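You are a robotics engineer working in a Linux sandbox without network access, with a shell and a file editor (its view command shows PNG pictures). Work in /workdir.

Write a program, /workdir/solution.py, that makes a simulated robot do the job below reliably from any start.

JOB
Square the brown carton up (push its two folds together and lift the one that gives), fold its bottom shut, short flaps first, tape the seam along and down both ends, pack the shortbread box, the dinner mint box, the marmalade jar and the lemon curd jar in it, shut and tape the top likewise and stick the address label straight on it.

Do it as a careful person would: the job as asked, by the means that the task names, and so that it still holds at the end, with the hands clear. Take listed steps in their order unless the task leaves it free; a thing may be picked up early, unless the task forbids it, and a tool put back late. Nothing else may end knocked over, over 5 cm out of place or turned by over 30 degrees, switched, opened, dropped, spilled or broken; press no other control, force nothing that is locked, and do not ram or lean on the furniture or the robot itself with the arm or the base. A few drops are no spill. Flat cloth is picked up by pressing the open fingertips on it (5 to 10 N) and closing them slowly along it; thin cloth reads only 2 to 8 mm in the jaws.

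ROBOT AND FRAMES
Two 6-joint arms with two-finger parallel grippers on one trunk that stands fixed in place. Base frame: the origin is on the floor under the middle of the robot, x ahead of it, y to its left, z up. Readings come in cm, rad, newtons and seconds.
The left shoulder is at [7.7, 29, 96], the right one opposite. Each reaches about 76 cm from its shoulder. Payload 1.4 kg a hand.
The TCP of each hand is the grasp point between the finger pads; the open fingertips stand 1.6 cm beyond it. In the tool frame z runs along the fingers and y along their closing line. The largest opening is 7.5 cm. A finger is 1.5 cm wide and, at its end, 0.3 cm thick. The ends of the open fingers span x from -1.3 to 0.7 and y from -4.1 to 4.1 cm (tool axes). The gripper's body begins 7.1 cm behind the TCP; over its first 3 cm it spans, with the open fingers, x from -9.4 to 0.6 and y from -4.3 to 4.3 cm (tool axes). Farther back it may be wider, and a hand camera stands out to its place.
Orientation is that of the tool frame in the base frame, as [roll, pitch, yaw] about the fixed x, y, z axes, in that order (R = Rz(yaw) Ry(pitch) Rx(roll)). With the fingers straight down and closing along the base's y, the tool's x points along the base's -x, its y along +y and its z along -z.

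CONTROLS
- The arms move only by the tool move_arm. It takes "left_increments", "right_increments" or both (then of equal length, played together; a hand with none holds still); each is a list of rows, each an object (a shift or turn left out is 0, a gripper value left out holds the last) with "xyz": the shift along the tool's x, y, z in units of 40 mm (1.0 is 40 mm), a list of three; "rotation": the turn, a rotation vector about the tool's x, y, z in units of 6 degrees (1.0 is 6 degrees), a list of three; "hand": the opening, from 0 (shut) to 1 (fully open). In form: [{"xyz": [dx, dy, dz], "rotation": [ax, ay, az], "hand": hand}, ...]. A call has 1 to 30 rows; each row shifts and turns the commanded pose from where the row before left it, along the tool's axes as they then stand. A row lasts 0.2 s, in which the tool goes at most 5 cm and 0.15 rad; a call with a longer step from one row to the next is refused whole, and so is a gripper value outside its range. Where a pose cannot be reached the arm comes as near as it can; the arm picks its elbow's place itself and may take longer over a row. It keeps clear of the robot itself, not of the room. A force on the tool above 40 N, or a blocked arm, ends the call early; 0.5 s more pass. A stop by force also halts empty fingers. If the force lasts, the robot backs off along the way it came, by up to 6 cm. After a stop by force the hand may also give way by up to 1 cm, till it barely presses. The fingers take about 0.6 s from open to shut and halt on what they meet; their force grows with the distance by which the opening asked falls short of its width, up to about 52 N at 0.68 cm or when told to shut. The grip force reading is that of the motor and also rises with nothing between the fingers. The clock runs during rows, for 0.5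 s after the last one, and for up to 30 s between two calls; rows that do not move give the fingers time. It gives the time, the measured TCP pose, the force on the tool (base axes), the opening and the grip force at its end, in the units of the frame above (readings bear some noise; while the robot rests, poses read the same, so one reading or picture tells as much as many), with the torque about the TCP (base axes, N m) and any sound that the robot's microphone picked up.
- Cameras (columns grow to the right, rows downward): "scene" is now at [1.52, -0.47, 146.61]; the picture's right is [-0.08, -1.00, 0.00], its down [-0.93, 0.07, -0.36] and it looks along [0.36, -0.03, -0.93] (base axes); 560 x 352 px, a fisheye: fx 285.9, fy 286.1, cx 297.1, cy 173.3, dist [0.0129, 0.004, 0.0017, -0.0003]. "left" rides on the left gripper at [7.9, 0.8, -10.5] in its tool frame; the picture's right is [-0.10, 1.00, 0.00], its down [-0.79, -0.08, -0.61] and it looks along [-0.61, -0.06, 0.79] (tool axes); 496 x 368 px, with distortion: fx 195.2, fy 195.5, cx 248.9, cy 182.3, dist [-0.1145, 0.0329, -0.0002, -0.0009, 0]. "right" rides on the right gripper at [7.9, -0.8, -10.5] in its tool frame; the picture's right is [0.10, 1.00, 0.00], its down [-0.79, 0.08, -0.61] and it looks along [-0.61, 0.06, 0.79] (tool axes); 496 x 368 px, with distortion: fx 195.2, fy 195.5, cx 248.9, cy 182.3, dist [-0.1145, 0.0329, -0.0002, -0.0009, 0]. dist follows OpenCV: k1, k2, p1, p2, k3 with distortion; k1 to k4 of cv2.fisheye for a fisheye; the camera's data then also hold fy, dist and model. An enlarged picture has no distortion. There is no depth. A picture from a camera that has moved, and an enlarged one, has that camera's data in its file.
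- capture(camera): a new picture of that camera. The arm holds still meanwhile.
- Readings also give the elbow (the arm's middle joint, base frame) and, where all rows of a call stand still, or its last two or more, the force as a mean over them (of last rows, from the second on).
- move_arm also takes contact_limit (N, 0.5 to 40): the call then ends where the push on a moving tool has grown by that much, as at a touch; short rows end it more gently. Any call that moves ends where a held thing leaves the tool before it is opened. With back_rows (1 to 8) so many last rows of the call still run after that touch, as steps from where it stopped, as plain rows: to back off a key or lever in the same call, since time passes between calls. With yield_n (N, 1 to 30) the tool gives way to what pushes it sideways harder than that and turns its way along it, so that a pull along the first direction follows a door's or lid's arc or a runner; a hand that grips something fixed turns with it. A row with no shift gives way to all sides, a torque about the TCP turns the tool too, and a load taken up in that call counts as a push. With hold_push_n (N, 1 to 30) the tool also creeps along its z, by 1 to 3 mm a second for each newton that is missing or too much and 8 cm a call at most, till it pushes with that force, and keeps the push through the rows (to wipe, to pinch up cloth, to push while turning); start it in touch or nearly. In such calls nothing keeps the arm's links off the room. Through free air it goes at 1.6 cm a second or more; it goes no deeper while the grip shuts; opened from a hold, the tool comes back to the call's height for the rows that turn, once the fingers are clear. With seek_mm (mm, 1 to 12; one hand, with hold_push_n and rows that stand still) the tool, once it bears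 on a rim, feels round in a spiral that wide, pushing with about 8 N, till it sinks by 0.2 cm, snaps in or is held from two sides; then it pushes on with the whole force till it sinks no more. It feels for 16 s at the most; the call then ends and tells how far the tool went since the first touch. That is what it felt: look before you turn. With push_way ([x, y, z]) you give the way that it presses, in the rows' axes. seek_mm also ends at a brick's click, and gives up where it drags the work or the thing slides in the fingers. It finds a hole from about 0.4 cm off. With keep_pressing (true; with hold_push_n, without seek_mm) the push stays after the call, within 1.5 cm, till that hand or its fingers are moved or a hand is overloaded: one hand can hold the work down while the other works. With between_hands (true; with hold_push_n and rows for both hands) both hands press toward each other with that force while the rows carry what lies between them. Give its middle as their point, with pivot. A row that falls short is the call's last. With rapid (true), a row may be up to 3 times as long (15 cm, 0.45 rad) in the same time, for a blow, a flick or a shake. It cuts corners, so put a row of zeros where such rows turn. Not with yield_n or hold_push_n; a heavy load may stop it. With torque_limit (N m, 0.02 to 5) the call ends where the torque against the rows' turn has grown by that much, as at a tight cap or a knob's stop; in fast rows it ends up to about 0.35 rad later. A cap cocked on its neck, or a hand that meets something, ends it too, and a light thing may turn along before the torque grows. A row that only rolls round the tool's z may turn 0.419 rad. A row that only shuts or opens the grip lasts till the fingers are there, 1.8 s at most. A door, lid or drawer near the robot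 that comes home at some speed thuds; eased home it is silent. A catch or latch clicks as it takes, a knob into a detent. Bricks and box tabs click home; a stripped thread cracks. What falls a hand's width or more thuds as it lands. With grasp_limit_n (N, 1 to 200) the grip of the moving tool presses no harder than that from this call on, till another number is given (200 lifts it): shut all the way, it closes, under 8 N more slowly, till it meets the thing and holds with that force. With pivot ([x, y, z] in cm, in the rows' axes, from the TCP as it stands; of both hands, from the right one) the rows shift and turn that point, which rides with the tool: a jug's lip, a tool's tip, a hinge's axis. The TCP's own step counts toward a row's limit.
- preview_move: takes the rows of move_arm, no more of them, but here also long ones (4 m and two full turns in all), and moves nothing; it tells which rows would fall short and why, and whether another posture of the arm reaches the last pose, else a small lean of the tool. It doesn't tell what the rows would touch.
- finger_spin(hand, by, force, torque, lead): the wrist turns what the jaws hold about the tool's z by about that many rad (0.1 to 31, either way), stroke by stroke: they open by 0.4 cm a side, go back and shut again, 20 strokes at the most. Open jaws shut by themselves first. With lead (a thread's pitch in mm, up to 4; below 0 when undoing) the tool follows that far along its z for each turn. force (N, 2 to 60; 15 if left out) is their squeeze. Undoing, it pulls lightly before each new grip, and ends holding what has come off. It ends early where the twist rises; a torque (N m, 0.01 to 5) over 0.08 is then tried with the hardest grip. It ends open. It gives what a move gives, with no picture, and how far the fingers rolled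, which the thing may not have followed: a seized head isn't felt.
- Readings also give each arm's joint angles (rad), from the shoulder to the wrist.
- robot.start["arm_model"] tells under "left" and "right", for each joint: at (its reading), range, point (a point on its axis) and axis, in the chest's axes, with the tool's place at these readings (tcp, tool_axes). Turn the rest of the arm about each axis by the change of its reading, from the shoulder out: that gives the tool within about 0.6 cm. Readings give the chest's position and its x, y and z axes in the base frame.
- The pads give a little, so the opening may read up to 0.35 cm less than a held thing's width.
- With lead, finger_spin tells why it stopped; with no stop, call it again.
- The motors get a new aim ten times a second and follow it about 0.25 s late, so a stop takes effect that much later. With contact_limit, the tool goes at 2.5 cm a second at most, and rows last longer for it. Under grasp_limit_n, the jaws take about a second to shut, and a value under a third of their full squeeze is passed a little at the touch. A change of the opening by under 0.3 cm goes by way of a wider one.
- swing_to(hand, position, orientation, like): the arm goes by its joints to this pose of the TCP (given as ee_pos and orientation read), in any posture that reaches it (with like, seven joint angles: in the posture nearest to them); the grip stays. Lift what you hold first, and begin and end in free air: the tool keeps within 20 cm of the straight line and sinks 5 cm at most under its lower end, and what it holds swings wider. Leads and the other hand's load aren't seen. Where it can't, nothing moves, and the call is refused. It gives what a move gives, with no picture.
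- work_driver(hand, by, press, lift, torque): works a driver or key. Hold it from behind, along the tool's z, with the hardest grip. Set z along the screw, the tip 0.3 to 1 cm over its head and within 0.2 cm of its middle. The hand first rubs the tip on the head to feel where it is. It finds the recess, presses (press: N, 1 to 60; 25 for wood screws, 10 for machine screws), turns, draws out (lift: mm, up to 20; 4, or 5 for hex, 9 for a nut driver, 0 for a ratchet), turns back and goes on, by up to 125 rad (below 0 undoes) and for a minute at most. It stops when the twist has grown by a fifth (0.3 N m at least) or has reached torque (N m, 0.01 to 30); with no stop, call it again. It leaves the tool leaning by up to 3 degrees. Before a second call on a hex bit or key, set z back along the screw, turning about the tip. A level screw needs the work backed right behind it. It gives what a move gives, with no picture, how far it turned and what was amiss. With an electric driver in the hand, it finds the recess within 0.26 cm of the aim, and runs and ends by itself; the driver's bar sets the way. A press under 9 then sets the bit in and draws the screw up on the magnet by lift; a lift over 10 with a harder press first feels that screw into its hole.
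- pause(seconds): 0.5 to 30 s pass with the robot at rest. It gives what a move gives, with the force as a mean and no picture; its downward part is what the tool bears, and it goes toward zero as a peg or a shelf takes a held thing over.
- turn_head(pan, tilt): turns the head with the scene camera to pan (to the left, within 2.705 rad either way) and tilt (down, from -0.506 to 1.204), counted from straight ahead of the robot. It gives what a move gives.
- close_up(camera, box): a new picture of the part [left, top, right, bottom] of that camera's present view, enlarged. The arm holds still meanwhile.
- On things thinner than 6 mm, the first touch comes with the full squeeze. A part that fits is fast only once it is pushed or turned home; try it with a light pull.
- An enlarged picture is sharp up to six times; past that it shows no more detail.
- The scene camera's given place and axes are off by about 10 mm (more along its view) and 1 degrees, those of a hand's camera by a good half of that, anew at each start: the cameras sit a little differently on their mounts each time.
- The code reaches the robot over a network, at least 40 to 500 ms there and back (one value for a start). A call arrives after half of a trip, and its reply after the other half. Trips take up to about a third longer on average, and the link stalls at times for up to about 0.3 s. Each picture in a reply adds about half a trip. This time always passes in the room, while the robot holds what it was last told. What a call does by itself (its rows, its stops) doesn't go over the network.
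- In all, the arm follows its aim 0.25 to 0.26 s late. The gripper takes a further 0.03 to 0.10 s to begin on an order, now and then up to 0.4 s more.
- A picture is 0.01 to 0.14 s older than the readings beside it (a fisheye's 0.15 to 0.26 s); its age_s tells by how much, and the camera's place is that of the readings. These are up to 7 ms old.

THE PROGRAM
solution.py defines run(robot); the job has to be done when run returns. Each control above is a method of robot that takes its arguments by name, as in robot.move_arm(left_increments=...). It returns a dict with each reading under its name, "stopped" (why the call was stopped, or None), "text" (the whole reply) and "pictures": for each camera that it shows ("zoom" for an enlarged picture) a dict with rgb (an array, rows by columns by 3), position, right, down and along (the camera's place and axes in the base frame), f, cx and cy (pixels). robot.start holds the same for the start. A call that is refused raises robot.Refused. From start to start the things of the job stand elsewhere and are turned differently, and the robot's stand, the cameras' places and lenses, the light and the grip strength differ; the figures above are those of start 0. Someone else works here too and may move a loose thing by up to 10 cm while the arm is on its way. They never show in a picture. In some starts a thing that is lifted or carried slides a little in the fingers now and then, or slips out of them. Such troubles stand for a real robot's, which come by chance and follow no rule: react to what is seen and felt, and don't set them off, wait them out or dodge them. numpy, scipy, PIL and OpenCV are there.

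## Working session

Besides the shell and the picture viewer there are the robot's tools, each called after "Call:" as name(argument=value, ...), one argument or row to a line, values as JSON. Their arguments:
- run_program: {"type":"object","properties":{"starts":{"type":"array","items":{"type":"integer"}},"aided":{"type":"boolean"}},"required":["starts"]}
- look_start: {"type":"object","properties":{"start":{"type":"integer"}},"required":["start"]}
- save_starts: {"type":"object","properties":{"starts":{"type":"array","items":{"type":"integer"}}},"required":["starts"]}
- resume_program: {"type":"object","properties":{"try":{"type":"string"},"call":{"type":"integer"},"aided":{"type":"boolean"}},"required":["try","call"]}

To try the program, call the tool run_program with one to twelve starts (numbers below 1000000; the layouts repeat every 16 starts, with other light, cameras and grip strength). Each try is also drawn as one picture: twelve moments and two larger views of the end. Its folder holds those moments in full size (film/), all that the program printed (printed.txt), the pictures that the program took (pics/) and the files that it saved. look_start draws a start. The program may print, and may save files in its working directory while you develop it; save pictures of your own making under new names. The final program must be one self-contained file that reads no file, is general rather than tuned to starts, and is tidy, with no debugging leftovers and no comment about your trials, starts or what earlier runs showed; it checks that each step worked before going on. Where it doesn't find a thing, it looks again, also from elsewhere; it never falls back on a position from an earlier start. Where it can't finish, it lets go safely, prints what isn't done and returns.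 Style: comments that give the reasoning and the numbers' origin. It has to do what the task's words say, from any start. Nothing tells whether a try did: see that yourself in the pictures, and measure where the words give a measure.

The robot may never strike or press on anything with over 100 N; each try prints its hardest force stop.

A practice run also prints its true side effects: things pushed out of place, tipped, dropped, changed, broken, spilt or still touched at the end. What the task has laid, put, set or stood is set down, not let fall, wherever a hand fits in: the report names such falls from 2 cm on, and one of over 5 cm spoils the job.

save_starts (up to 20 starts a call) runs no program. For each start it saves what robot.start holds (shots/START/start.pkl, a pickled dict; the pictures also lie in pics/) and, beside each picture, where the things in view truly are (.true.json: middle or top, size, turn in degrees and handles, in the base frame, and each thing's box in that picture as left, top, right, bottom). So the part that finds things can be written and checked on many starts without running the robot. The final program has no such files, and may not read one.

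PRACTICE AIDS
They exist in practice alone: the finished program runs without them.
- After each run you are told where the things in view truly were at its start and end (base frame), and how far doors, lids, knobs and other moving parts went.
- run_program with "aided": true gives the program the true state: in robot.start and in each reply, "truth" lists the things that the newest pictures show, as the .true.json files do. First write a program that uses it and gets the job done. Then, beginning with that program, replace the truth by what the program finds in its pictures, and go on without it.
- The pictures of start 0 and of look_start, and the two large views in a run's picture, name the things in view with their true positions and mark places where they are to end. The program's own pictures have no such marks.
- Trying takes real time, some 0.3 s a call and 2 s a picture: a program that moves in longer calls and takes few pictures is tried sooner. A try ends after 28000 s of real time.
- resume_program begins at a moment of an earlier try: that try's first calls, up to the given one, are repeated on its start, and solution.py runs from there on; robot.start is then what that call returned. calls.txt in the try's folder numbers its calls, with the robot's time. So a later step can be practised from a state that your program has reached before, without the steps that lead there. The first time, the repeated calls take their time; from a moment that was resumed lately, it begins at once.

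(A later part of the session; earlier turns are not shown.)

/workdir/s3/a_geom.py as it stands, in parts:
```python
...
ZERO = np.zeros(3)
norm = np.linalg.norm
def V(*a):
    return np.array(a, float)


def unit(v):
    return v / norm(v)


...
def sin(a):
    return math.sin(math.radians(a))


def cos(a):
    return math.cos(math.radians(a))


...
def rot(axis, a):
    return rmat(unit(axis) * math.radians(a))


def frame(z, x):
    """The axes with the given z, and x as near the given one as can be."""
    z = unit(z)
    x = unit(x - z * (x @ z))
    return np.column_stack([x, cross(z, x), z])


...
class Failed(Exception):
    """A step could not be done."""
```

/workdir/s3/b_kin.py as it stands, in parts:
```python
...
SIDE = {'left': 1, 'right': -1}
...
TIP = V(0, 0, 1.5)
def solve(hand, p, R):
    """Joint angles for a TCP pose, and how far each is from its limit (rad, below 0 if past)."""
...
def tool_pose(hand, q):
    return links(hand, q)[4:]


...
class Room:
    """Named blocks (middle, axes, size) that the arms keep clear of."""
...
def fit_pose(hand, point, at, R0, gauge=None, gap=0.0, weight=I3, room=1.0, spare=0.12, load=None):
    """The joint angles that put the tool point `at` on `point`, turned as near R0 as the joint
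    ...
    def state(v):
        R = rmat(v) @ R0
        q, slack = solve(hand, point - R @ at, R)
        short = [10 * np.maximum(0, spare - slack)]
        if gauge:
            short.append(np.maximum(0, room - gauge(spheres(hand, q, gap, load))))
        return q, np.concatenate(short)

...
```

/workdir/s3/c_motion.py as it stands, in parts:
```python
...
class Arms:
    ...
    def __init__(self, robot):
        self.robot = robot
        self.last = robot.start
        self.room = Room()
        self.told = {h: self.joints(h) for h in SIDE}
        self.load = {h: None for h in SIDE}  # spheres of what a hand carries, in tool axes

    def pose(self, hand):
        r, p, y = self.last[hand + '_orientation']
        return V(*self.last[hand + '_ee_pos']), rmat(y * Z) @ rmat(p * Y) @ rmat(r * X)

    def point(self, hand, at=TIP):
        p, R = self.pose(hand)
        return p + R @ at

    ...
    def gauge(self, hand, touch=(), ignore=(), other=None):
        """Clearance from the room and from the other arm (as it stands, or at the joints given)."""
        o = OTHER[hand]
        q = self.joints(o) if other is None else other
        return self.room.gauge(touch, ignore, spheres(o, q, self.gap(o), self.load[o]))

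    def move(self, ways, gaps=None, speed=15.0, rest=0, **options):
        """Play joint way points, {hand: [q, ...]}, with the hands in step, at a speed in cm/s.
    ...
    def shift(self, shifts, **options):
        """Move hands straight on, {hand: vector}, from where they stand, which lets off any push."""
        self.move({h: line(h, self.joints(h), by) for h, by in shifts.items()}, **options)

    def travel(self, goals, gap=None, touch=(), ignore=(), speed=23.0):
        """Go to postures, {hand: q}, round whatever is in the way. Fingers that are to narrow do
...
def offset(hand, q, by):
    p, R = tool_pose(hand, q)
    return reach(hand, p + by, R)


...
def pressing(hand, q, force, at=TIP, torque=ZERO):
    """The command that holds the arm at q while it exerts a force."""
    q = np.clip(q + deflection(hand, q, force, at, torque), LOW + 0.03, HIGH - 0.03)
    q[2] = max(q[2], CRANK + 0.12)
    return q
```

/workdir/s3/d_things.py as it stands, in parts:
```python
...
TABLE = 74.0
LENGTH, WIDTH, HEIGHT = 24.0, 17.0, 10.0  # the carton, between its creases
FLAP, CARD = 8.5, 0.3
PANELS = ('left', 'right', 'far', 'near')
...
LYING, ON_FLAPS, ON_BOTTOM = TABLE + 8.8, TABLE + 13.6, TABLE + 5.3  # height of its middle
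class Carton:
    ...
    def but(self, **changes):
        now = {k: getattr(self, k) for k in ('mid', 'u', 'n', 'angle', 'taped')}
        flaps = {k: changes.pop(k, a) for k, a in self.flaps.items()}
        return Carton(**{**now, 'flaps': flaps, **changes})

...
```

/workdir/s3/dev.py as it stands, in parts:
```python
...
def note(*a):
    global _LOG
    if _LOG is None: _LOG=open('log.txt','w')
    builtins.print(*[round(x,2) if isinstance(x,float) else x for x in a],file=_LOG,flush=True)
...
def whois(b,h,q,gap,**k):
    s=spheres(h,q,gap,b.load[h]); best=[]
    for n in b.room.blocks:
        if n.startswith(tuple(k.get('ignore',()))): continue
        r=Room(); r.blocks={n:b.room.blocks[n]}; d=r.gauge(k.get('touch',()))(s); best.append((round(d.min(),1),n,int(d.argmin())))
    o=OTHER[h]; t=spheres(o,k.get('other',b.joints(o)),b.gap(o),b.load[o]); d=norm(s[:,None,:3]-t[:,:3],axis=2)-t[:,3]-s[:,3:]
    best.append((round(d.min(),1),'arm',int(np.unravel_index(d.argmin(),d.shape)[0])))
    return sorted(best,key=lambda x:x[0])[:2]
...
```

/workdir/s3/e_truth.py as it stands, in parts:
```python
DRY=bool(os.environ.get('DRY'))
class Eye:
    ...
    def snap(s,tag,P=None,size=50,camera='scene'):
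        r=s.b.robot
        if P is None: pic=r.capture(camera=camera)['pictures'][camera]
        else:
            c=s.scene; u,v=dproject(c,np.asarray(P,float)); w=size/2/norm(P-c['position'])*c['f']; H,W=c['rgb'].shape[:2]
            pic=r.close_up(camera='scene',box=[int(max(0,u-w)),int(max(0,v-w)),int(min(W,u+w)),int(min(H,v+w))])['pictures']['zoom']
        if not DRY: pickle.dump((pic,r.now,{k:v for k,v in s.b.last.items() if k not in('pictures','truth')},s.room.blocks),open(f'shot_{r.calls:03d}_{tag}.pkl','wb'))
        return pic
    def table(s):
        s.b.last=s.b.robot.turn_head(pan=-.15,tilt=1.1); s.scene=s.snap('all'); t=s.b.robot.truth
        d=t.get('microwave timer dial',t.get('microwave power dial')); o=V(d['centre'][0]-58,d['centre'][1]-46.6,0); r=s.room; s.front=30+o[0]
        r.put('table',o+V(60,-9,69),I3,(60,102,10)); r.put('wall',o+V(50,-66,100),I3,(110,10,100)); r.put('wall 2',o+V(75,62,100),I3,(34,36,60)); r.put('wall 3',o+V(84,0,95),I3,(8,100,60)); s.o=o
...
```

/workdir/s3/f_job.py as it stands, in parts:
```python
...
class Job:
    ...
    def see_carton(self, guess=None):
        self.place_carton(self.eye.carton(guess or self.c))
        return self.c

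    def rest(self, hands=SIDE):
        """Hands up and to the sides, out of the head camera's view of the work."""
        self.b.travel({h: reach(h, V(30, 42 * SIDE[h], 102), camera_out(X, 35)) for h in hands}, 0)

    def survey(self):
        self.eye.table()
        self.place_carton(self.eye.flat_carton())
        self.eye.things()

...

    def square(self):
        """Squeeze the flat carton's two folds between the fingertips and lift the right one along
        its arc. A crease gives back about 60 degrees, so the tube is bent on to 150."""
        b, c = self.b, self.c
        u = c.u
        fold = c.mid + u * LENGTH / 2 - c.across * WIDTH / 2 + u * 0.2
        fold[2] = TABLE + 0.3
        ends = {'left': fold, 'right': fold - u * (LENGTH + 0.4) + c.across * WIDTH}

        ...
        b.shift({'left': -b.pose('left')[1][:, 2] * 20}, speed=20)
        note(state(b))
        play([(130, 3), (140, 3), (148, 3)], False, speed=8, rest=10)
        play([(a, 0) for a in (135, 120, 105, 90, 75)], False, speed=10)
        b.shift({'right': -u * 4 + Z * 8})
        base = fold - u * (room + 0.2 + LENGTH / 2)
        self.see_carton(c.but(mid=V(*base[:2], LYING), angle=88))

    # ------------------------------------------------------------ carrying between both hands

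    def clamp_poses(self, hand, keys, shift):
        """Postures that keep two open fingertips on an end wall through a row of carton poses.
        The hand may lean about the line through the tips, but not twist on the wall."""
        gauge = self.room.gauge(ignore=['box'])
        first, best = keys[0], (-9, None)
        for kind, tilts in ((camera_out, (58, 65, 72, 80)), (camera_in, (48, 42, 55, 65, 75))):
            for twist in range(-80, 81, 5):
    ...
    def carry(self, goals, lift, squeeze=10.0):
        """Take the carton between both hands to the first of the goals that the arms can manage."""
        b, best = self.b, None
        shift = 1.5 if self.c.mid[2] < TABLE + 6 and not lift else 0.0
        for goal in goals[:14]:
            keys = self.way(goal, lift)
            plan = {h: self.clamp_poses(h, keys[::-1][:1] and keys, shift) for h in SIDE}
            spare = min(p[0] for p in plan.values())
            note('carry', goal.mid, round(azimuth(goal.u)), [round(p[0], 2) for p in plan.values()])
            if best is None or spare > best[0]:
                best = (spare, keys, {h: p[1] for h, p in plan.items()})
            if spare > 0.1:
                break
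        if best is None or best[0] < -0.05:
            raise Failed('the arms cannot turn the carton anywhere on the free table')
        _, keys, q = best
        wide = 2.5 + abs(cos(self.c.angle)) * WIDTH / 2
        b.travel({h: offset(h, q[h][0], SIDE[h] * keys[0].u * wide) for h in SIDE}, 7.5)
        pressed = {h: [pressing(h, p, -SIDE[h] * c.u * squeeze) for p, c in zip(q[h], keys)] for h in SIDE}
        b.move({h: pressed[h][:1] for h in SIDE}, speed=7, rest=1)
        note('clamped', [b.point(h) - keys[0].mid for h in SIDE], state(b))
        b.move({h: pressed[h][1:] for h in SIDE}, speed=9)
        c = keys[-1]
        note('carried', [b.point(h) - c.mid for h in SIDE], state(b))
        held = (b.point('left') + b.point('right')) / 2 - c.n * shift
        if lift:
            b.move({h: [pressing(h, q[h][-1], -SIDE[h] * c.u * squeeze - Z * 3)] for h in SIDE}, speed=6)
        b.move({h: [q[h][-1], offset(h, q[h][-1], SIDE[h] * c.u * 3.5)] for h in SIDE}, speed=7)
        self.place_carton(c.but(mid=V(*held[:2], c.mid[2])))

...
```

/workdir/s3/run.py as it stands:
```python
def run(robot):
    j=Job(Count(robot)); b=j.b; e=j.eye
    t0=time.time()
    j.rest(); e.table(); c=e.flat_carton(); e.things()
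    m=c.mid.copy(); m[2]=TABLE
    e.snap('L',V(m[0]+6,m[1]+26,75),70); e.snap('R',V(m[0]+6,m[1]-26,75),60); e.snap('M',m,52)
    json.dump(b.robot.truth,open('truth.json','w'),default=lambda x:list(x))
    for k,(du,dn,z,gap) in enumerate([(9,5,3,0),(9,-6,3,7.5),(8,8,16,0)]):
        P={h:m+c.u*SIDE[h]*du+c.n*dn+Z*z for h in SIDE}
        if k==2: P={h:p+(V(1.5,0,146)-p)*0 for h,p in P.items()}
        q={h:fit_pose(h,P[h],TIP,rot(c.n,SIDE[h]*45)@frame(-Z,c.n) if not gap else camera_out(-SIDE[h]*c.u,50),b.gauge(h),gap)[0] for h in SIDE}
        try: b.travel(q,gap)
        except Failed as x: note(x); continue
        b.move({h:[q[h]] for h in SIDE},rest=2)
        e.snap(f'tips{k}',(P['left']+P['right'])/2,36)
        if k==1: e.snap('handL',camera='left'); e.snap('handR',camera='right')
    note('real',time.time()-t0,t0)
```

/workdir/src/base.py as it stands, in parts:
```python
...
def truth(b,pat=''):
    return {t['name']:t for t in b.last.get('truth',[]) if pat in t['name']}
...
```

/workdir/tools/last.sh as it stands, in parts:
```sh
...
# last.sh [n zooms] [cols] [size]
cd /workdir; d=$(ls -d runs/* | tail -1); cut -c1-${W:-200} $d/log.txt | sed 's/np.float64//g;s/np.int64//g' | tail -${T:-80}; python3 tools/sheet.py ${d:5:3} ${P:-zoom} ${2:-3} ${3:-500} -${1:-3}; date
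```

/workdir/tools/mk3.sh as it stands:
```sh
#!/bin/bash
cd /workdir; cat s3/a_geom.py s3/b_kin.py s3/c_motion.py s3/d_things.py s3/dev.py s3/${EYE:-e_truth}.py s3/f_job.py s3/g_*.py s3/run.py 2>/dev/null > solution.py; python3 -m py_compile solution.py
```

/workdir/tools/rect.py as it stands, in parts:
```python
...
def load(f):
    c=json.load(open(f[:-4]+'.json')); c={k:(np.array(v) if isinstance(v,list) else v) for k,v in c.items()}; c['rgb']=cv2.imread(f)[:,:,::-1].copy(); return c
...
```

View /workdir/tmp/s.png

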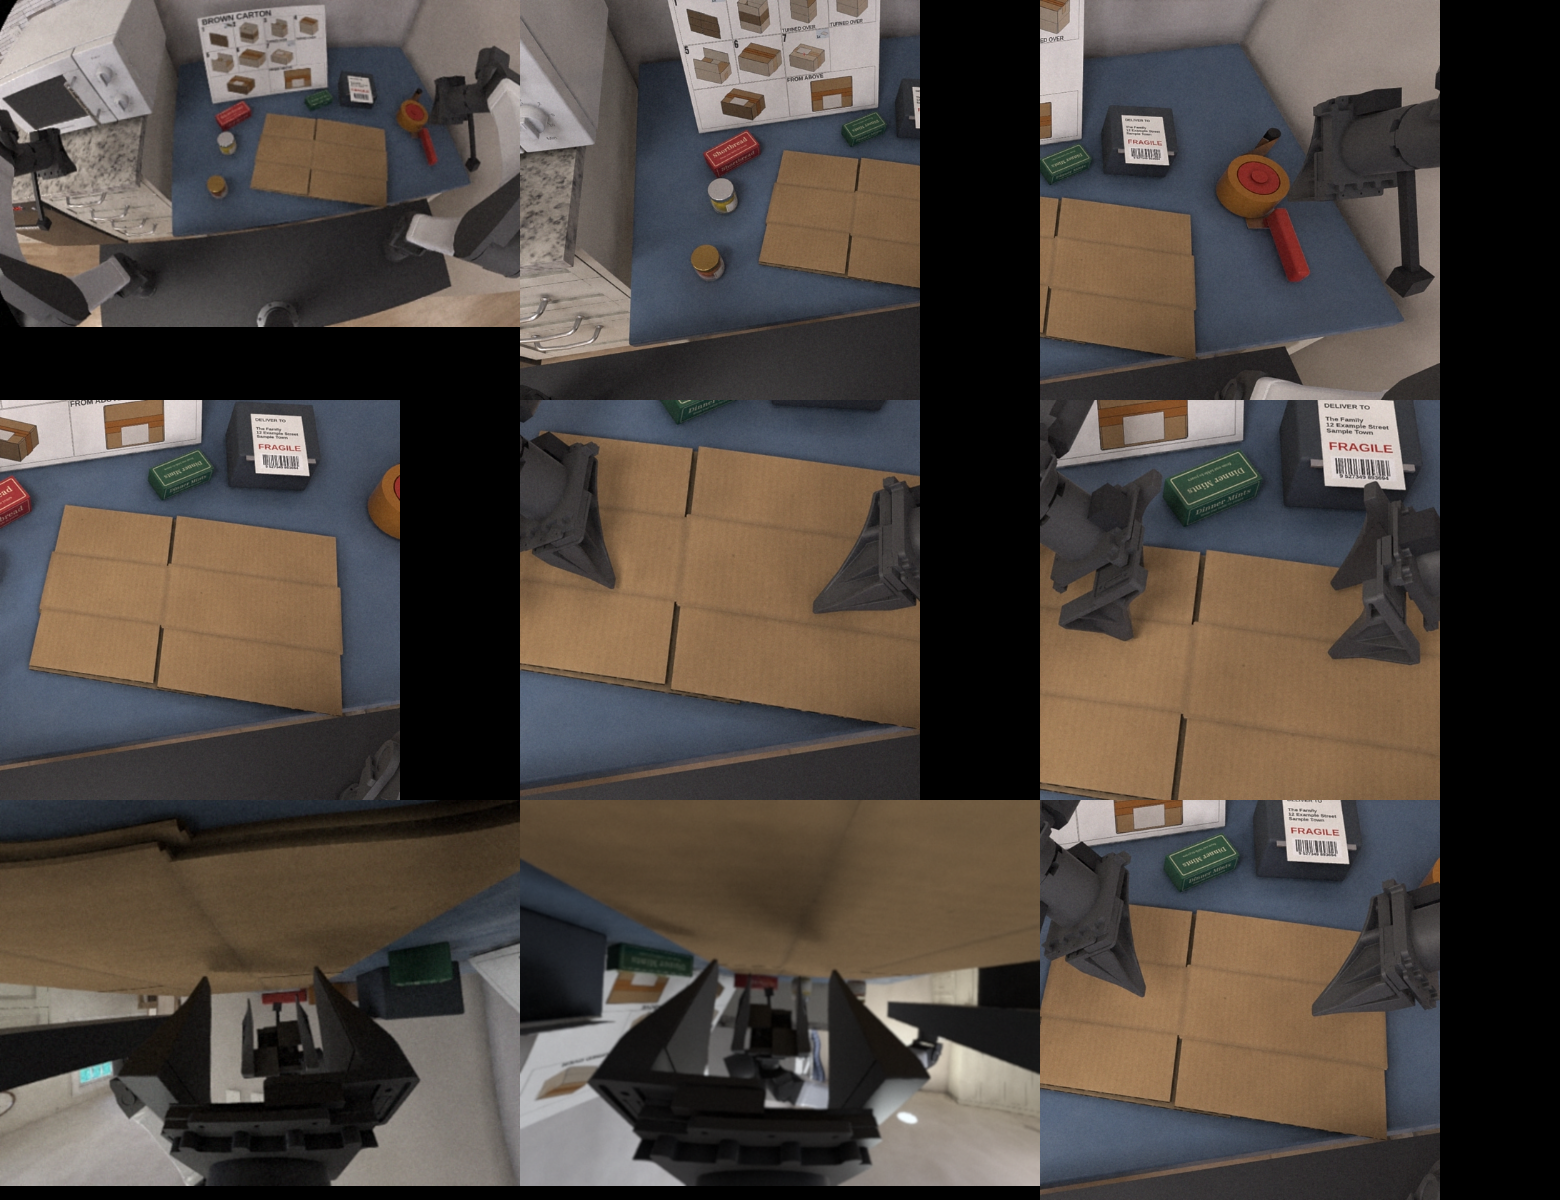

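```bash
cd /workdir; python3 - <<'E'
import re
p='s3/c_motion.py'; s=open(p).read()
s=s.replace("""        self.room = Room()
        self.told""","""        self.room = Room()
        self.bias = dict.fromkeys(SIDE, ZERO)  # where the fingertips truly are, less where they read
        self.told""")
s=s.replace("return V(*self.last[hand + '_ee_pos']), rmat","return self.last[hand + '_ee_pos'] + self.bias[hand], rmat")
s=s.replace("""    def point(self, hand""","""    def correct(self, hand, by):
        \"\"\"Take note that the hand truly is further on than was thought.\"\"\"
        p, R = tool_pose(hand, self.told[hand])
        self.bias[hand] = self.bias[hand] + by
        self.told[hand] = solve(hand, p + by, R)[0]

    def point(self, hand""")
open(p,'w').write(s)
p='s3/f_job.py'; s=open(p).read()
a=s.index("    def square(self):"); b=s.index("    # ------------------------------------------------------------ carrying between")
s=s[:a]+'''    def fold_pose(self, hand, p, tilt):
        """Shut fingers at p, leaning away from the carton as far as the things around allow.
        They are a wedge of 17 degrees a side, so from there on their tip leads."""
        R = rot(self.c.n, SIDE[hand] * tilt) @ frame(-Z, self.c.n)
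        return fit_pose(hand, p, TIP, R, self.room.gauge(ignore=['box', 'table']), room=0.9)

    def folds(self):
        """Where the fingertips are to meet the two folds: mid-wall, or beside that if there is more room."""
        c, options = self.c, []
        for aside in (0, 1.2, 2.2, -1.2, -2.2):
            left = c.mid + c.u * (LENGTH / 2 + 0.2) - c.across * WIDTH / 2 + c.n * aside
            left[2] = TABLE
            ends = {'left': left, 'right': left - c.u * (LENGTH + 0.4) + c.across * WIDTH * (1, 1, c.angle > 10)}
            cost = 0.02 * abs(aside)
            for h, tilt in (('left', 10), ('right', 24)):
                q, short = self.fold_pose(h, ends[h] + SIDE[h] * c.u * 1.3, tilt)
                cost += short + norm(tool_pose(h, q)[1][:, 2] - rot(c.n, SIDE[h] * tilt) @ -Z)
            options.append((cost, ends))
        return min(options, key=lambda o: o[0])[1]

    def square(self):
        """Squeeze the flat carton's two folds between the fingertips and lift the right one along
        its arc. A crease gives back about 60 degrees, so the tube is bent on to 150."""
        b, c = self.b, self.c
        u, flat, ends = c.u, c.angle < 10, self.folds()
        lean = {'left': 14, 'right': 24}
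        beside = {h: self.fold_pose(h, p + SIDE[h] * u * 1.3, lean[h])[0] for h, p in ends.items()}
        note('beside', [(tool_pose(h, q)[1][:, 2], whois(b, h, q, 0, ignore=['box', 'table'])) for h, q in beside.items()])
        b.travel({h: offset(h, q, Z * 6) for h, q in beside.items()}, 0)
        # The folds are under 1 cm thick, so the tips feel for the table and slide in along it.
        down = {h: -Z * 3 * (h == 'left' or flat) for h in SIDE}
        b.move({h: [pressing(h, offset(h, q, down[h] / 6), down[h])] for h, q in beside.items()}, speed=8)
        for h in SIDE if flat else ():
            b.correct(h, Z * np.clip(TABLE - b.point(h)[2], -1, 1))
        b.move({h: [pressing(h, self.fold_pose(h, p, lean[h])[0], down[h] / 2 - SIDE[h] * u * 5)]
                for h, p in ends.items()}, speed=5, rest=1)
        slid = sum(b.point(h) - p for h, p in ends.items()) @ u / 2
        span = (b.point('left') - b.point('right') - ends['left'] + ends['right']) @ u
        note('squeeze', b.bias, slid, span)
        if abs(span) > 2.2:
            raise Failed('the fingers missed the folds')
        fold = ends['left'] + u * slid
        # The bottom is slid 12 cm to the right on the way, so that the leaning tube stays over
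        # the patch of table that the flat carton covered.
        room = 12 if flat else 0

        def stroke(a, squeeze, left=True):
            base = fold - u * min(room, WIDTH * (1 - cos(a)))
            wall = Z * sin(a) - u * cos(a)
            low = base + Z * np.interp(a, (0, 25, 80, 100), (0.1, 0.3, 0.3, 0.8)) + u * span / 2
            high = base - u * (LENGTH + 0.4 + span / 2) + wall * np.interp(a, (25, 75, 100), (17, 15.5, 13))
            high[2] -= np.interp(a, (2, 25), (0.3, 0))
            way = unit(low - high)
            # Past upright the right finger also bears down along the wall, to hold the tube still.
            along = -wall * np.interp(a, (90, 115), (0, 2.5)) if squeeze else ZERO
            if not left:
                way = u * sin(a) + Z * cos(a)
            q = {'right': pressing('right', self.fold_pose('right', high, min(28, 24 + a / 3))[0], way * squeeze + along)}
            if left:
                tilt = np.interp(a, (25, 70, 94, 118), (14, 28, 28, 52))
                q['left'] = pressing('left', self.fold_pose('left', low, tilt)[0], -way * squeeze)
            return q

        def play(keys, left=True, **options):
            poses = [stroke(a, f, left) for a, f in keys]
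            b.move({h: [q[h] for q in poses] for h in poses[0]}, **options)
            self.eye.snap('sq', c.mid, 52)
            note(keys[-1], b.point('left') - fold, b.point('right') - fold, state(b))

        if flat:
            # Nearly flat, the squeeze has almost no leverage: it takes 26 N for the friction to lift the fold.
            play([(2, 26), (6, 26), (13, 20), (25, 10)], speed=7)
            if abs(norm(b.point('left') - b.point('right')) - 40.4 - span) > 2.5:
                raise Failed('the fold did not rise')
        play([(a, 4 if a < 50 else 2.5) for a in (40, 55, 70, 85, 100, 118) if a > c.angle], speed=10)
        b.move({'right': [stroke(118, 3, False)['right']]})
        b.shift({'left': -b.pose('left')[1][:, 2] * 20}, speed=20)
        play([(130, 3), (140, 3), (148, 3)], False, speed=8, rest=10)
        play([(a, 0) for a in (135, 120, 105, 90, 75)], False, speed=10)
        b.shift({'right': -u * 4 + Z * 8})
        base = c.mid + u * (slid - room) - c.across * WIDTH / 2
        self.see_carton(c.but(mid=V(*base[:2], LYING), angle=88))

'''+s[b:]
s=s.replace("keys[::-1][:1] and keys","keys")
s=s.replace("""    def survey(self):
        self.eye.table()""","""    def survey(self):
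        self.rest()
        self.eye.table()""")
open(p,'w').write(s)
E
cp s3/run_main.txt s3/run.py; tools/mk3.sh; for i in 0 2; do python3 tools/dry3.py $i; head -3 tmp/log.txt | cut -c1-250|sed 's/np.float64//g'; done
```

```text
beside [(array([ 0. , -0.2, -1. ]), [(6.6, 'shortbread box', 15), (8.6, 'deck', 68)]), (array([ 0. ,  0.3, -1. ]), [(0.9, 'gun body', 28), (6.3, 'gun handle', 44)])]
squeeze {'left': array([0., 0., 1.]), 'right': array([0., 0., 1.])} -0.06 -5.17
beside [(array([-0. , -0.2, -1. ]), [(0.9, 'marmalade jar', 13), (4.1, 'dinner mint box', 15)]), (array([ 0.1,  0.4, -0.9]), [(0.9, 'gun body', 31), (3.2, 'deck', 56)])]
squeeze {'left': array([0., 0., 1.]), 'right': array([0. , 0. , 0.9])} -0.14 -4.95Traceback (most recent call last):
  File "/workdir/tools/dry3.py", line 33, in <module>
    S.run(f); print('dry ok',round(f.t),'s',f.calls,'calls')
    ~~~~~^^^
  File "/workdir/solution.py", line 816, in run
    j=Job(Count(robot)); j.survey(); j.square(); save(j,'square')
                                     ~~~~~~~~^^
  File "/workdir/solution.py", line 680, in square
    raise Failed('the fingers missed the folds')
sol.Failed: the fingers missed the folds
Traceback (most recent call last):
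  File "/workdir/tools/dry3.py", line 33, in <module>
    S.run(f); print('dry ok',round(f.t),'s',f.calls,'calls')
    ~~~~~^^^
  File "/workdir/solution.py", line 816, in run
    j=Job(Count(robot)); j.survey(); j.square(); save(j,'square')
                                     ~~~~~~~~^^
  File "/workdir/solution.py", line 680, in square
    raise Failed('the fingers missed the folds')
sol.Failed: the fingers missed the folds
```

Call:
run_program(
  starts=[0,2],
  aided=true,
)

```text
start 0: the program crashed; ended at 30 s after 18 calls; force stops 0; side effects: none; picture: runs/043_start0/film.png
truly, at the start (base frame, cm): shortbread box middle [65.5, 14.0, 75.8], turned 95.0 degrees; brown carton inside top [43.0, 0.0, 82.8], turned -90.0 degrees; dinner mint box middle [66.2, -5.2, 75.5], turned 116.0 degrees; marmalade jar middle [49.9, 34.3, 77.0], turned 111.0 degrees; lemon curd jar middle [41.6, 35.6, 77.0], turned -94.0 degrees; address label middle [68.5, -23.5, 81.5], turned -90.0 degrees; brown carton left bottom flap middle [38.5, 3.5, 74.9], turned to 0.0 degrees (shut 90.0, open 0.0); brown carton front bottom flap middle [38.1, 0.0, 74.2], turned to 0.0 degrees (shut 90.0, open 0.0); brown carton left wall middle [47.5, 3.5, 74.9], turned to 2.0 degrees (shut 90.0, open 0.0); red tape gun middle [51.4, -41.6, 76.9], turned 10.0 degrees; brown carton right bottom flap middle [38.5, -20.5, 74.5], turned to -0.0 degrees (shut 90.0, open 0.0); brown carton left top flap middle [56.5, 3.5, 74.9], turned to 0.0 degrees (shut 90.0, open 0.0); brown carton back bottom flap middle [38.1, -17.0, 75.2], turned to 0.0 degrees (shut 90.0, open 0.0); brown carton back wall middle [47.5, -17.0, 75.2], turned to 178.0 degrees (shut 90.0, open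 0.0); microwave timer dial middle [58.0, 46.6, 100.7], turned to 0.0 degrees (shut 0.0, open 300.0); microwave power dial middle [58.0, 46.6, 110.4], turned to 180.0 degrees (shut 0.0, open 180.0)
truly, at the end (base frame, cm): brown carton middle [48.3, 8.4, 74.2], turned -92.0 degrees; shortbread box middle [66.8, 21.2, 75.8], turned 69.0 degrees; brown carton inside top [43.8, 8.5, 82.8], turned -92.0 degrees; dinner mint box middle [66.2, -5.2, 75.5], turned 116.0 degrees; marmalade jar middle [49.9, 34.3, 77.0], turned 111.0 degrees; lemon curd jar middle [41.6, 35.6, 77.0], turned -94.0 degrees; address label middle [68.5, -23.5, 81.5], turned -90.0 degrees; brown carton left wall middle [48.4, 11.9, 74.9], turned to 2.0 degrees (shut 90.0, open 0.0); brown carton left bottom flap middle [39.4, 12.2, 74.9], turned to -0.6 degrees (shut 90.0, open 0.0); brown carton left top flap middle [57.4, 11.5, 74.9], turned to 0.1 degrees (shut 90.0, open 0.0); brown carton front bottom flap middle [38.9, 8.8, 74.2], turned to 0.6 degrees (shut 90.0, open 0.0); brown carton front top flap middle [57.6, 8.0, 74.2], turned to 0.1 degrees (shut 90.0, open 0.0); red tape gun middle [51.4, -41.6, 76.9], turned 10.0 degrees; microwave timer dial middle [58.0, 46.6, 100.7], turned to 0.0 degrees (shut 0.0, open 300.0); brown carton right wall middle [47.4, -12.1, 74.5], turned to 2.0 degrees (shut 90.0, open 0.0); brown carton right top flap middle [56.4, -12.5, 74.5], turned to 0.2 degrees (shut 90.0, open 0.0)
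truly, parts that move: brown carton left bottom flap turns from 90 (shut) to 0 (open) degrees: 0 at the start, -0.6 to 0 on the way, -0.6 at the end; brown carton front bottom flap turns from 90 (shut) to 0 (open) degrees: 0 at the start, 0 to 1 on the way, 0.6 at the end; brown carton left wall turns from 90 (shut) to 0 (open) degrees: 2 at the start, 2 to 2.1 on the way, 2 at the end; brown carton right bottom flap turns from 90 (shut) to 0 (open) degrees: -0 at the start, -0 to -0 on the way, -0 at the end; brown carton left top flap turns from 90 (shut) to 0 (open) degrees: 0 at the start, -0.5 to 0.1 on the way, 0.1 at the end; brown carton back bottom flap turns from 90 (shut) to 0 (open) degrees: 0 at the start, 0 to 0 on the way, 0 at the end; brown carton back wall turns from 90 (shut) to 0 (open) degrees: 178 at the start, 177.9 to 178 on the way, 178 at the end; microwave timer dial turns from 0 (shut) to 300 (open) degrees: 0 at the start, 0 to 0 on the way, 0 at the end
Traceback (most recent call last):
  File "solution.py", line 817, in run
    j.quarter_turn(ON_FLAPS); j.see_carton(); save(j,'stand')
    ~~~~~~~~~~~~~~^^^^^^^^^^
  File "solution.py", line 810, in quarter_turn
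    self.carry(self.spots(goal, V(36, -8)), 2.0)
    ~~~~~~~~~~^^^^^^^^^^^^^^^^^^^^^^^^^^^^^^^^^^
  File "solution.py", line 780, in carry
    b.travel({h: offset(h, q[h][0], SIDE[h] * keys[0].u * wide) for h in SIDE}, 7.5)
    ~~~~~~~~^^^^^^^^^^^^^^^^^^^^^^^^^^^^^^^^^^^^^^^^^^^^^^^^^^^^^^^^^^^^^^^^^^^^^^^^
  File "solution.py", line 363, in travel
    ways = {h: path(h, goals[OTHER[h]]) for h in goals}
               ~~~~^^^^^^^^^^^^^^^^^^^^
  File "solution.py", line 355, in path
    return find_path(h, self.told[h], goals[h], self.gauge(h, touch, ignore, other), self.gap(h), self.load[h])
  File "solution.py", line 260, in find_path
    raise Failed(f'no free way for the {hand} arm')
<run_path>.Failed: no free way for the left arm

start 2: the program crashed; ended at 13 s after 6 calls; force stops 1, the hardest at 40 N; side effects: none; picture: runs/043_start2/film.png
truly, at the start (base frame, cm): brown carton middle [33.3, -10.4, 74.2], turned -95.0 degrees; shortbread box middle [48.2, 17.4, 75.8], turned -81.0 degrees; brown carton inside top [28.9, -10.0, 82.8], turned -95.0 degrees; dinner mint box middle [51.0, 4.6, 75.5], turned 162.0 degrees; marmalade jar middle [31.3, 9.2, 77.0], turned -65.0 degrees; lemon curd jar middle [39.3, 24.4, 77.0], turned 80.0 degrees; address label middle [59.4, -34.4, 81.5], turned -74.0 degrees; microwave timer dial middle [48.0, 36.6, 100.7], turned to 0.0 degrees (shut 0.0, open 300.0); brown carton back wall middle [31.8, -27.3, 75.2], turned to 178.0 degrees (shut 90.0, open 0.0); brown carton back top flap middle [41.1, -28.2, 75.2], turned to 0.0 degrees (shut 90.0, open 0.0); brown carton left wall middle [33.6, -6.9, 74.9], turned to 2.0 degrees (shut 90.0, open 0.0); brown carton front top flap middle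 [42.6, -11.3, 74.2], turned to 0.0 degrees (shut 90.0, open 0.0); microwave power dial middle [48.0, 36.6, 110.4], turned to 180.0 degrees (shut 0.0, open 180.0); brown carton back bottom flap middle [22.4, -26.5, 75.2], turned to 0.0 degrees (shut 90.0, open 0.0); brown carton left top flap middle [42.6, -7.7, 74.9], turned to 0.0 degrees (shut 90.0, open 0.0); brown carton front bottom flap middle [24.0, -9.6, 74.2], turned to 0.0 degrees (shut 90.0, open 0.0)
truly, at the end (base frame, cm): brown carton middle [33.3, -10.0, 74.2], turned -95.0 degrees; shortbread box middle [48.2, 17.4, 75.8], turned -81.0 degrees; brown carton inside top [28.8, -9.6, 82.8], turned -95.0 degrees; dinner mint box middle [51.0, 4.6, 75.5], turned 162.0 degrees; marmalade jar middle [31.3, 9.2, 77.0], turned -65.0 degrees; lemon curd jar middle [39.3, 24.4, 77.0], turned 80.0 degrees; address label middle [59.4, -34.4, 81.5], turned -74.0 degrees; brown carton left wall middle [33.6, -6.5, 74.9], turned to 2.0 degrees (shut 90.0, open 0.0); brown carton right wall middle [31.4, -30.4, 74.5], turned to 2.0 degrees (shut 90.0, open 0.0); brown carton left bottom flap middle [24.6, -5.7, 74.9], turned to 0.0 degrees (shut 90.0, open 0.0); brown carton left top flap middle [42.6, -7.3, 74.9], turned to 0.0 degrees (shut 90.0, open 0.0); brown carton right bottom flap middle [22.5, -29.6, 74.5], turned to -0.0 degrees (shut 90.0, open 0.0); brown carton back wall middle [31.8, -26.9, 75.2], turned to 178.0 degrees (shut 90.0, open 0.0); brown carton front bottom flap middle [23.9, -9.2, 74.2], turned to 0.0 degrees (shut 90.0, open 0.0); brown carton front top flap middle [42.6, -10.9, 74.2], turned to 0.0 degrees (shut 90.0, open 0.0); brown carton back bottom flap middle [22.4, -26.1,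 75.2], turned to 0.0 degrees (shut 90.0, open 0.0)
truly, parts that move: microwave timer dial turns from 0 (shut) to 300 (open) degrees: 0 at the start, 0 to 0 on the way, 0 at the end; brown carton back wall turns from 90 (shut) to 0 (open) degrees: 178 at the start, 178 to 178 on the way, 178 at the end; brown carton back top flap turns from 90 (shut) to 0 (open) degrees: 0 at the start, 0 to 0 on the way, 0 at the end; brown carton left wall turns from 90 (shut) to 0 (open) degrees: 2 at the start, 2 to 2 on the way, 2 at the end; brown carton front top flap turns from 90 (shut) to 0 (open) degrees: 0 at the start, 0 to 0 on the way, 0 at the end; microwave power dial turns from 0 (shut) to 180 (open) degrees: 180 at the start, 180 to 180 on the way, 180 at the end; brown carton back bottom flap turns from 90 (shut) to 0 (open) degrees: 0 at the start, 0 to 0 on the way, 0 at the end; brown carton left top flap turns from 90 (shut) to 0 (open) degrees: 0 at the start, 0 to 0 on the way, 0 at the end
Traceback (most recent call last):
  File "solution.py", line 816, in run
    j=Job(Count(robot)); j.survey(); j.square(); save(j,'square')
                                     ~~~~~~~~^^
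  File "solution.py", line 674, in square
    b.move({h: [pressing(h, self.fold_pose(h, p, lean[h])[0], down[h] / 2 - SIDE[h] * u * 5)]
    ~~~~~~^^^^^^^^^^^^^^^^^^^^^^^^^^^^^^^^^^^^^^^^^^^^^^^^^^^^^^^^^^^^^^^^^^^^^^^^^^^^^^^^^^^
  File "solution.py", line 341, in move
    raise Stopped(self.last['stopped'] or 'a pose is out of reach')
<run_path>.Stopped: stopped in row 5 (right hand): the force on the tool passed its limit at 40 N (the readings are from after the stop); the commanded pose is now the measured one
```

```bash
cd /workdir; for s in 0 2; do head -9 runs/043_start$s/log.txt | sed 's/np.float64//g' | cut -c1-230; done; python3 tools/sheet.py 043_start0 zoom 4 390 -4 2>&1 | tail -1; cat tools/sheet.py
```

```text
beside [(array([ 0. , -0.2, -1. ]), [(6.6, 'shortbread box', 15), (8.6, 'deck', 68)]), (array([ 0. ,  0.3, -1. ]), [(0.9, 'gun body', 28), (6.3, 'gun handle', 44)])]
squeeze {'left': array([ 0. ,  0. , -0.2]), 'right': array([0., 0., 0.])} -0.12 -1.26
(25, 10) [ 0.9 -2.1  0.7] [ -0.6 -41.2   6.2] | C[48.0, -0.9, 76.2] y-92.0 t8 wall 2 bot 0 -0 0 nan top 0 nan 0 0
(118, 2.5) [ 2.3 -5.2  0.8] [  3.9 -42.9  10.3] | C[50.5, -3.7, 77.2] y-88.0 t14 wall 2 bot -1 -0 1 0 top -0 nan nan 0
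(148, 3) [ 1.4 10.2 14.6] [  0.  -29.3   4.3] | C[48.5, 10.7, 85.1] y-92.0 t17 wall 2 bot -1 -0 1 0 top -0 nan 0 0
(75, 0) [ 1.3  8.6 15.3] [ -0.1 -40.   15. ] | C[48.3, 8.4, 74.2] y-92.0 t0 wall 2 bot -1 -0 1 nan top 0 nan 0 0
  see [48.1 -0.1 74.7] 88.4 2 off [ 0.6 12.  -1.6 -8.1] res 0.04 2 [-1, 0, 0, 1]
== ckpt square call 18 t 29.7
carry [40.  -9.  87.6] 88 [-0.03, -0.04]
beside [(array([-0. , -0.2, -1. ]), [(0.9, 'marmalade jar', 13), (4.7, 'dinner mint box', 15)]), (array([ 0. ,  0.4, -0.9]), [(0.9, 'gun body', 31), (2.7, 'deck', 56)])]
STOP 6 stopped in row 5 (right hand): the force on the tool passed its limit at 40 N (the readings are from after the
/workdir/runs/043_start0 4
import sys,glob,cv2,numpy as np,os
# sheet.py run pattern cols size [first last]
run=sorted(glob.glob(f'/workdir/runs/{sys.argv[1]}*'))[-1]; pat=sys.argv[2]; cols=int(sys.argv[3]); S=int(sys.argv[4])
fs=sorted(glob.glob(f'{run}/pics/*{pat}*.png')) if not pat.startswith('@') else sorted(glob.glob(f'{run}/{pat[1:]}'))
if len(sys.argv)>5: fs=fs[int(sys.argv[5]):(int(sys.argv[6]) if len(sys.argv)>6 else None)]
ims=[]
for f in fs:
    im=cv2.imread(f); k=S/max(im.shape[:2]); im=cv2.resize(im,None,fx=k,fy=k,interpolation=cv2.INTER_AREA if k<1 else cv2.INTER_CUBIC)
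    cv2.putText(im,os.path.basename(f)[:-4],(3,14),0,.45,(0,255,255),1); ims.append(im)
Hh=max(i.shape[0] for i in ims)
ims=[np.pad(i,((0,Hh-i.shape[0]),(0,S-i.shape[1]),(0,0))) for i in ims]
while len(ims)%cols: ims.append(np.zeros_like(ims[0]))
cv2.imwrite('/workdir/tmp/s.png',np.vstack([np.hstack(ims[i:i+cols]) for i in range(0,len(ims),cols)])); print(run,len(fs))
```

View /workdir/tmp/s.png

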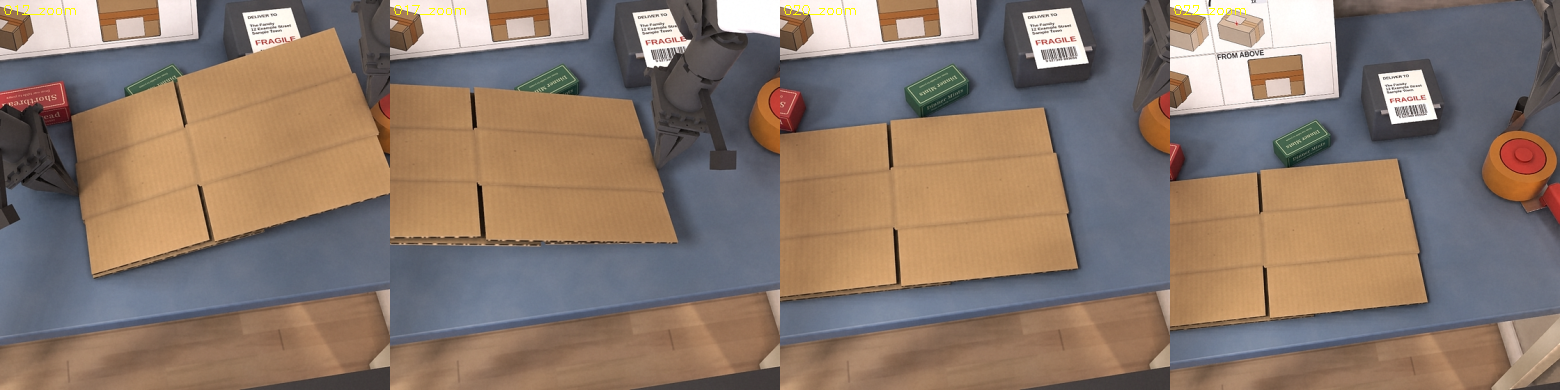

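```bash
cd /workdir; python3 - <<'E'
import json
T=json.load(open('runs/042_start0/truth.json'))
for k,t in T.items():
    if 'wall' in k or 'feeder' in k or 'label' in k or k=='brown carton' or 'inside' in k: print({a:b for a,b in t.items() if a not in('box',)})
T=json.load(open('runs/042_start5/truth.json'))
for k,t in T.items():
    if 'right wall' in k or 'feeder' in k: print({a:b for a,b in t.items() if a not in('box',)})
E
```

```text
{'name': 'brown carton inside', 'top': [43.0, 0.0, 82.8], 'size': [22.8, 15.8], 'yaw': -90.0}
{'name': 'address label', 'centre': [68.5, -23.5, 81.5], 'size': [7.6, 11.4, 0.0], 'yaw': -90.0, 'tilt': 0, 'foot_top_z': [81.4, 81.6]}
{'name': 'brown carton left wall', 'centre': [47.5, 3.5, 74.9], 'moves': 'turns', 'axis': [-1.0, 0.0, 0.0], 'pivot': [47.5, -5.0, 75.0], 'now': 2.0, 'shut_open': [90.0, 0.0]}
{'name': 'brown carton back wall', 'centre': [47.5, -17.0, 75.2], 'moves': 'turns', 'axis': [-1.0, 0.0, 0.0], 'pivot': [47.5, -29.0, 75.0], 'now': 178.0, 'shut_open': [90.0, 0.0]}
{'name': 'brown carton', 'centre': [47.5, 0.0, 74.2], 'size': [24.0, 10.1, 0.4], 'yaw': -90.0, 'tilt': 0, 'foot_top_z': [74.0, 74.3]}
{'name': 'brown carton right wall', 'centre': [34.3, -32.6, 74.5], 'moves': 'turns', 'axis': [-0.95, 0.31, 0.0], 'pivot': [37.0, -24.5, 74.3], 'now': 2.0, 'shut_open': [90.0, 0.0]}
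```

```bash
cd /workdir; cat >> s3/a_geom.py <<'E'


def expect(ok, otherwise):
    if not ok:
        raise Failed(otherwise)
E
cat >> s3/dev.py <<'E'
if DRY:
    def expect(ok,why):
        if not ok: note('  (dry)',why)
E
python3 - <<'E'
p='s3/f_job.py'; s=open(p).read()
a=s.index("    def fold_pose(self"); b=s.index("    # ------------------------------------------------------------ carrying between")
s=s[:a]+'''    def fold_pose(self, hand, p, tilt=26):
        """Shut fingers at p, leaning away from the carton as far as the things around allow.
        They are a wedge of 17 degrees a side, so at 26 only their tip meets the card."""
        R = rot(self.c.n, SIDE[hand] * tilt) @ frame(-Z, self.c.n)
        return fit_pose(hand, p, TIP, R, self.room.gauge(ignore=['box', 'table']), room=0.8)[0]

    def folds(self):
        """Where the tips are to meet the folds (mid-wall, or beside that if there is more room),
        and how far the carton is first to be pushed to the left to give the right hand room."""
        c, options = self.c, []
        for aside in (0, 1.2, 2.2, -1.2, -2.2):
            left = c.mid + c.u * (LENGTH / 2 + 0.2) - c.across * WIDTH / 2 + c.n * aside
            left[2] = TABLE + CARD
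            ends = {'left': left, 'right': left - c.u * (LENGTH + 0.4) + c.across * WIDTH}
            for push in (0, 1, 2):
                lean = [SIDE[h] * -tool_pose(h, self.fold_pose(h, p + c.u * (push + max(SIDE[h], 0))))[1][:, 2] @ c.u
                        for h, p in ends.items()]
                options.append((min(lean) - 0.005 * abs(aside) - 0.012 * push, push, ends))
        return max(options, key=lambda o: o[0])

    def meet_folds(self, lower):
        """Set a fingertip against each fold. Returns where the left one is and how much further
        apart they read than the folds are."""
        b, u, flat = self.b, self.c.u, self.c.angle < 10
        _, push, ends = self.folds()
        start = {'left': ends['left'] + u * (push + 1.3), 'right': ends['right'] - u * 1.3}
        ends = {h: p + u * push for h, p in ends.items()}
        beside = {h: self.fold_pose(h, p) for h, p in start.items()}
        note('beside', _, push, [tool_pose(h, q)[1][:, 2] * 10 for h, q in beside.items()])
        b.travel({h: offset(h, q, Z * 6) for h, q in beside.items()}, 0)
        if flat:
            # The squeeze's lever is 0.35 cm at best, and is lost unless each tip bears within about
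            # 0.3 cm of its crease. So the tips feel for the table, and their height is trimmed from there.
            b.move({h: [pressing(h, offset(h, q, Z * (TABLE - 0.4 - start[h][2])), -Z * 2)]
                    for h, q in beside.items()}, speed=7)
            for h in SIDE:
                b.correct(h, Z * np.clip(TABLE + 0.2 - b.point(h)[2], -1.2, 1.2))
            ends['right'][2] -= lower
        trim = dict.fromkeys(SIDE, 0.0)
        for short, force in ((1.3, 0), (0.8, 0), (0.4, 0), (0, 4.5)):
            aims = {'left': ends['left'] + u * short, 'right': ends['right'] - u * (short + push * bool(short))}
            b.move({h: [pressing(h, self.fold_pose(h, p + Z * trim[h]), -SIDE[h] * u * force)]
                    for h, p in aims.items()}, speed=5)
            trim = {h: trim[h] + 0.7 * np.clip(p[2] - b.point(h)[2], -0.5, 0.5) for h, p in aims.items()}
            note('  ', [np.round(10 * (b.point(h) - ends[h])) for h in SIDE])
        span = (b.point('left') - b.point('right') - ends['left'] + ends['right']) @ u
        note('squeeze', b.bias, span)
        expect(abs(span) < 2.4, 'the fingers missed the folds')
        return ends['left'] + u * ((b.point('left') - ends['left']) @ u - span / 2), span

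    def square(self, lower=0.1):
        """Squeeze the flat carton's two folds between the fingertips and lift the right one along
        its arc. A crease gives back about 60 degrees, so the tube is bent on to 150."""
        b, c = self.b, self.c
        u, flat = c.u, c.angle < 10
        fold, span = self.meet_folds(lower)
        # The bottom is slid 12 cm to the right on the way, so that the leaning tube stays over
        # the patch of table that the flat carton covered.
        room = 12 if flat else 0

        def stroke(a, squeeze, left=True):
            base = fold - u * min(room, WIDTH * (1 - cos(a)))
            wall = Z * sin(a) - u * cos(a)
            low = base + Z * np.interp(a, (80, 100), (0.1, 0.6)) + u * span / 2
            high = base - u * (LENGTH + 0.4 + span / 2) + wall * np.interp(a, (25, 75, 100), (17, 15.5, 13))
            way = unit(low - high)
            # Past upright the right finger also bears down along the wall, to hold the tube still.
            along = -wall * np.interp(a, (90, 115), (0, 2.5)) if squeeze else ZERO
            if not left:
                way = u * sin(a) + Z * cos(a)
            q = {'right': pressing('right', self.fold_pose('right', high), way * squeeze + along)}
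            if left:
                q['left'] = pressing('left', self.fold_pose('left', low, max(26, a - 66)), -way * squeeze)
            return q

        def play(keys, left=True, **options):
            poses = [stroke(a, f, left) for a, f in keys]
            b.move({h: [q[h] for q in poses] for h in poses[0]}, **options)
            self.eye.snap('sq', c.mid, 52)
            note(keys[-1], b.point('left') - fold, b.point('right') - fold, state(b))

        if flat:
            play([(2, 28)], speed=10)
            play([(6, 28), (13, 22), (25, 11), (38, 5)], speed=7)
            # Opened by 38 degrees, the folds are 2.2 cm nearer than when flat.
            rise, apart = b.point('right')[2] - TABLE, norm(b.point('left') - b.point('right')) - span
            note('apart', apart)
            if not DRY and not (rise > 6 and 37 < apart < 40.4):
                play([(20, 6), (3, 4), (3, -3)], speed=7)
                raise Failed('the fold did not give')
        play([(a, 4 if a < 60 else 2.5) for a in (40, 55, 70, 85, 100, 118) if a > c.angle], speed=10)
        b.move({'right': [stroke(118, 3, False)['right']]})
        b.shift({'left': -b.pose('left')[1][:, 2] * 20}, speed=20)
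        play([(130, 3), (140, 3), (148, 3)], False, speed=8, rest=10)
        play([(a, 0) for a in (135, 120, 105, 90, 75)], False, speed=10)
        b.shift({'right': -u * 4 + Z * 8})
        middle = c.mid + u * ((fold - c.mid) @ u - room - LENGTH / 2)
        self.see_carton(c.but(mid=V(*middle[:2], LYING), angle=88))

'''+s[b:]
open(p,'w').write(s)
p='s3/d_things.py'; s=open(p).read()
s=s.replace("FLAP, CARD = 8.5, 0.3","FLAP, CARD = 8.5, 0.35"); open(p,'w').write(s)
E
tools/mk3.sh; for i in 0 2; do python3 tools/dry3.py $i; head -1 tmp/log.txt | cut -c1-250|sed 's/np.float64//g'; done
```

```text
beside [(array([-0. , -0.2, -1. ]), [(0.9, 'marmalade jar', 13), (4.1, 'dinner mint box', 15)]), (array([ 0.1,  0.4, -0.9]), [(0.9, 'gun body', 31), (3.2, 'deck', 56)])]
beside [(array([-0. , -0.2, -1. ]), [(0.9, 'marmalade jar', 13), (4.1, 'dinner mint box', 15)]), (array([ 0.1,  0.4, -0.9]), [(0.9, 'gun body', 31), (3.2, 'deck', 56)])]Traceback (most recent call last):
  File "/workdir/tools/dry3.py", line 4, in <module>
    sp=importlib.util.spec_from_file_location('sol','/workdir/solution.py'); S=importlib.util.module_from_spec(sp); sp.loader.exec_module(S)
                                                                                                                    ~~~~~~~~~~~~~~~~~~~~~^^^
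  File "<frozen importlib._bootstrap_external>", line 1023, in exec_module
  File "<frozen importlib._bootstrap>", line 488, in _call_with_frames_removed
  File "/workdir/solution.py", line 571, in <module>
    if DRY:
       ^^^
NameError: name 'DRY' is not defined
Traceback (most recent call last):
  File "/workdir/tools/dry3.py", line 4, in <module>
    sp=importlib.util.spec_from_file_location('sol','/workdir/solution.py'); S=importlib.util.module_from_spec(sp); sp.loader.exec_module(S)
                                                                                                                    ~~~~~~~~~~~~~~~~~~~~~^^^
  File "/workdir/solution.py", line 571, in <module>
    if DRY:
       ^^^
NameError: name 'DRY' is not defined
```

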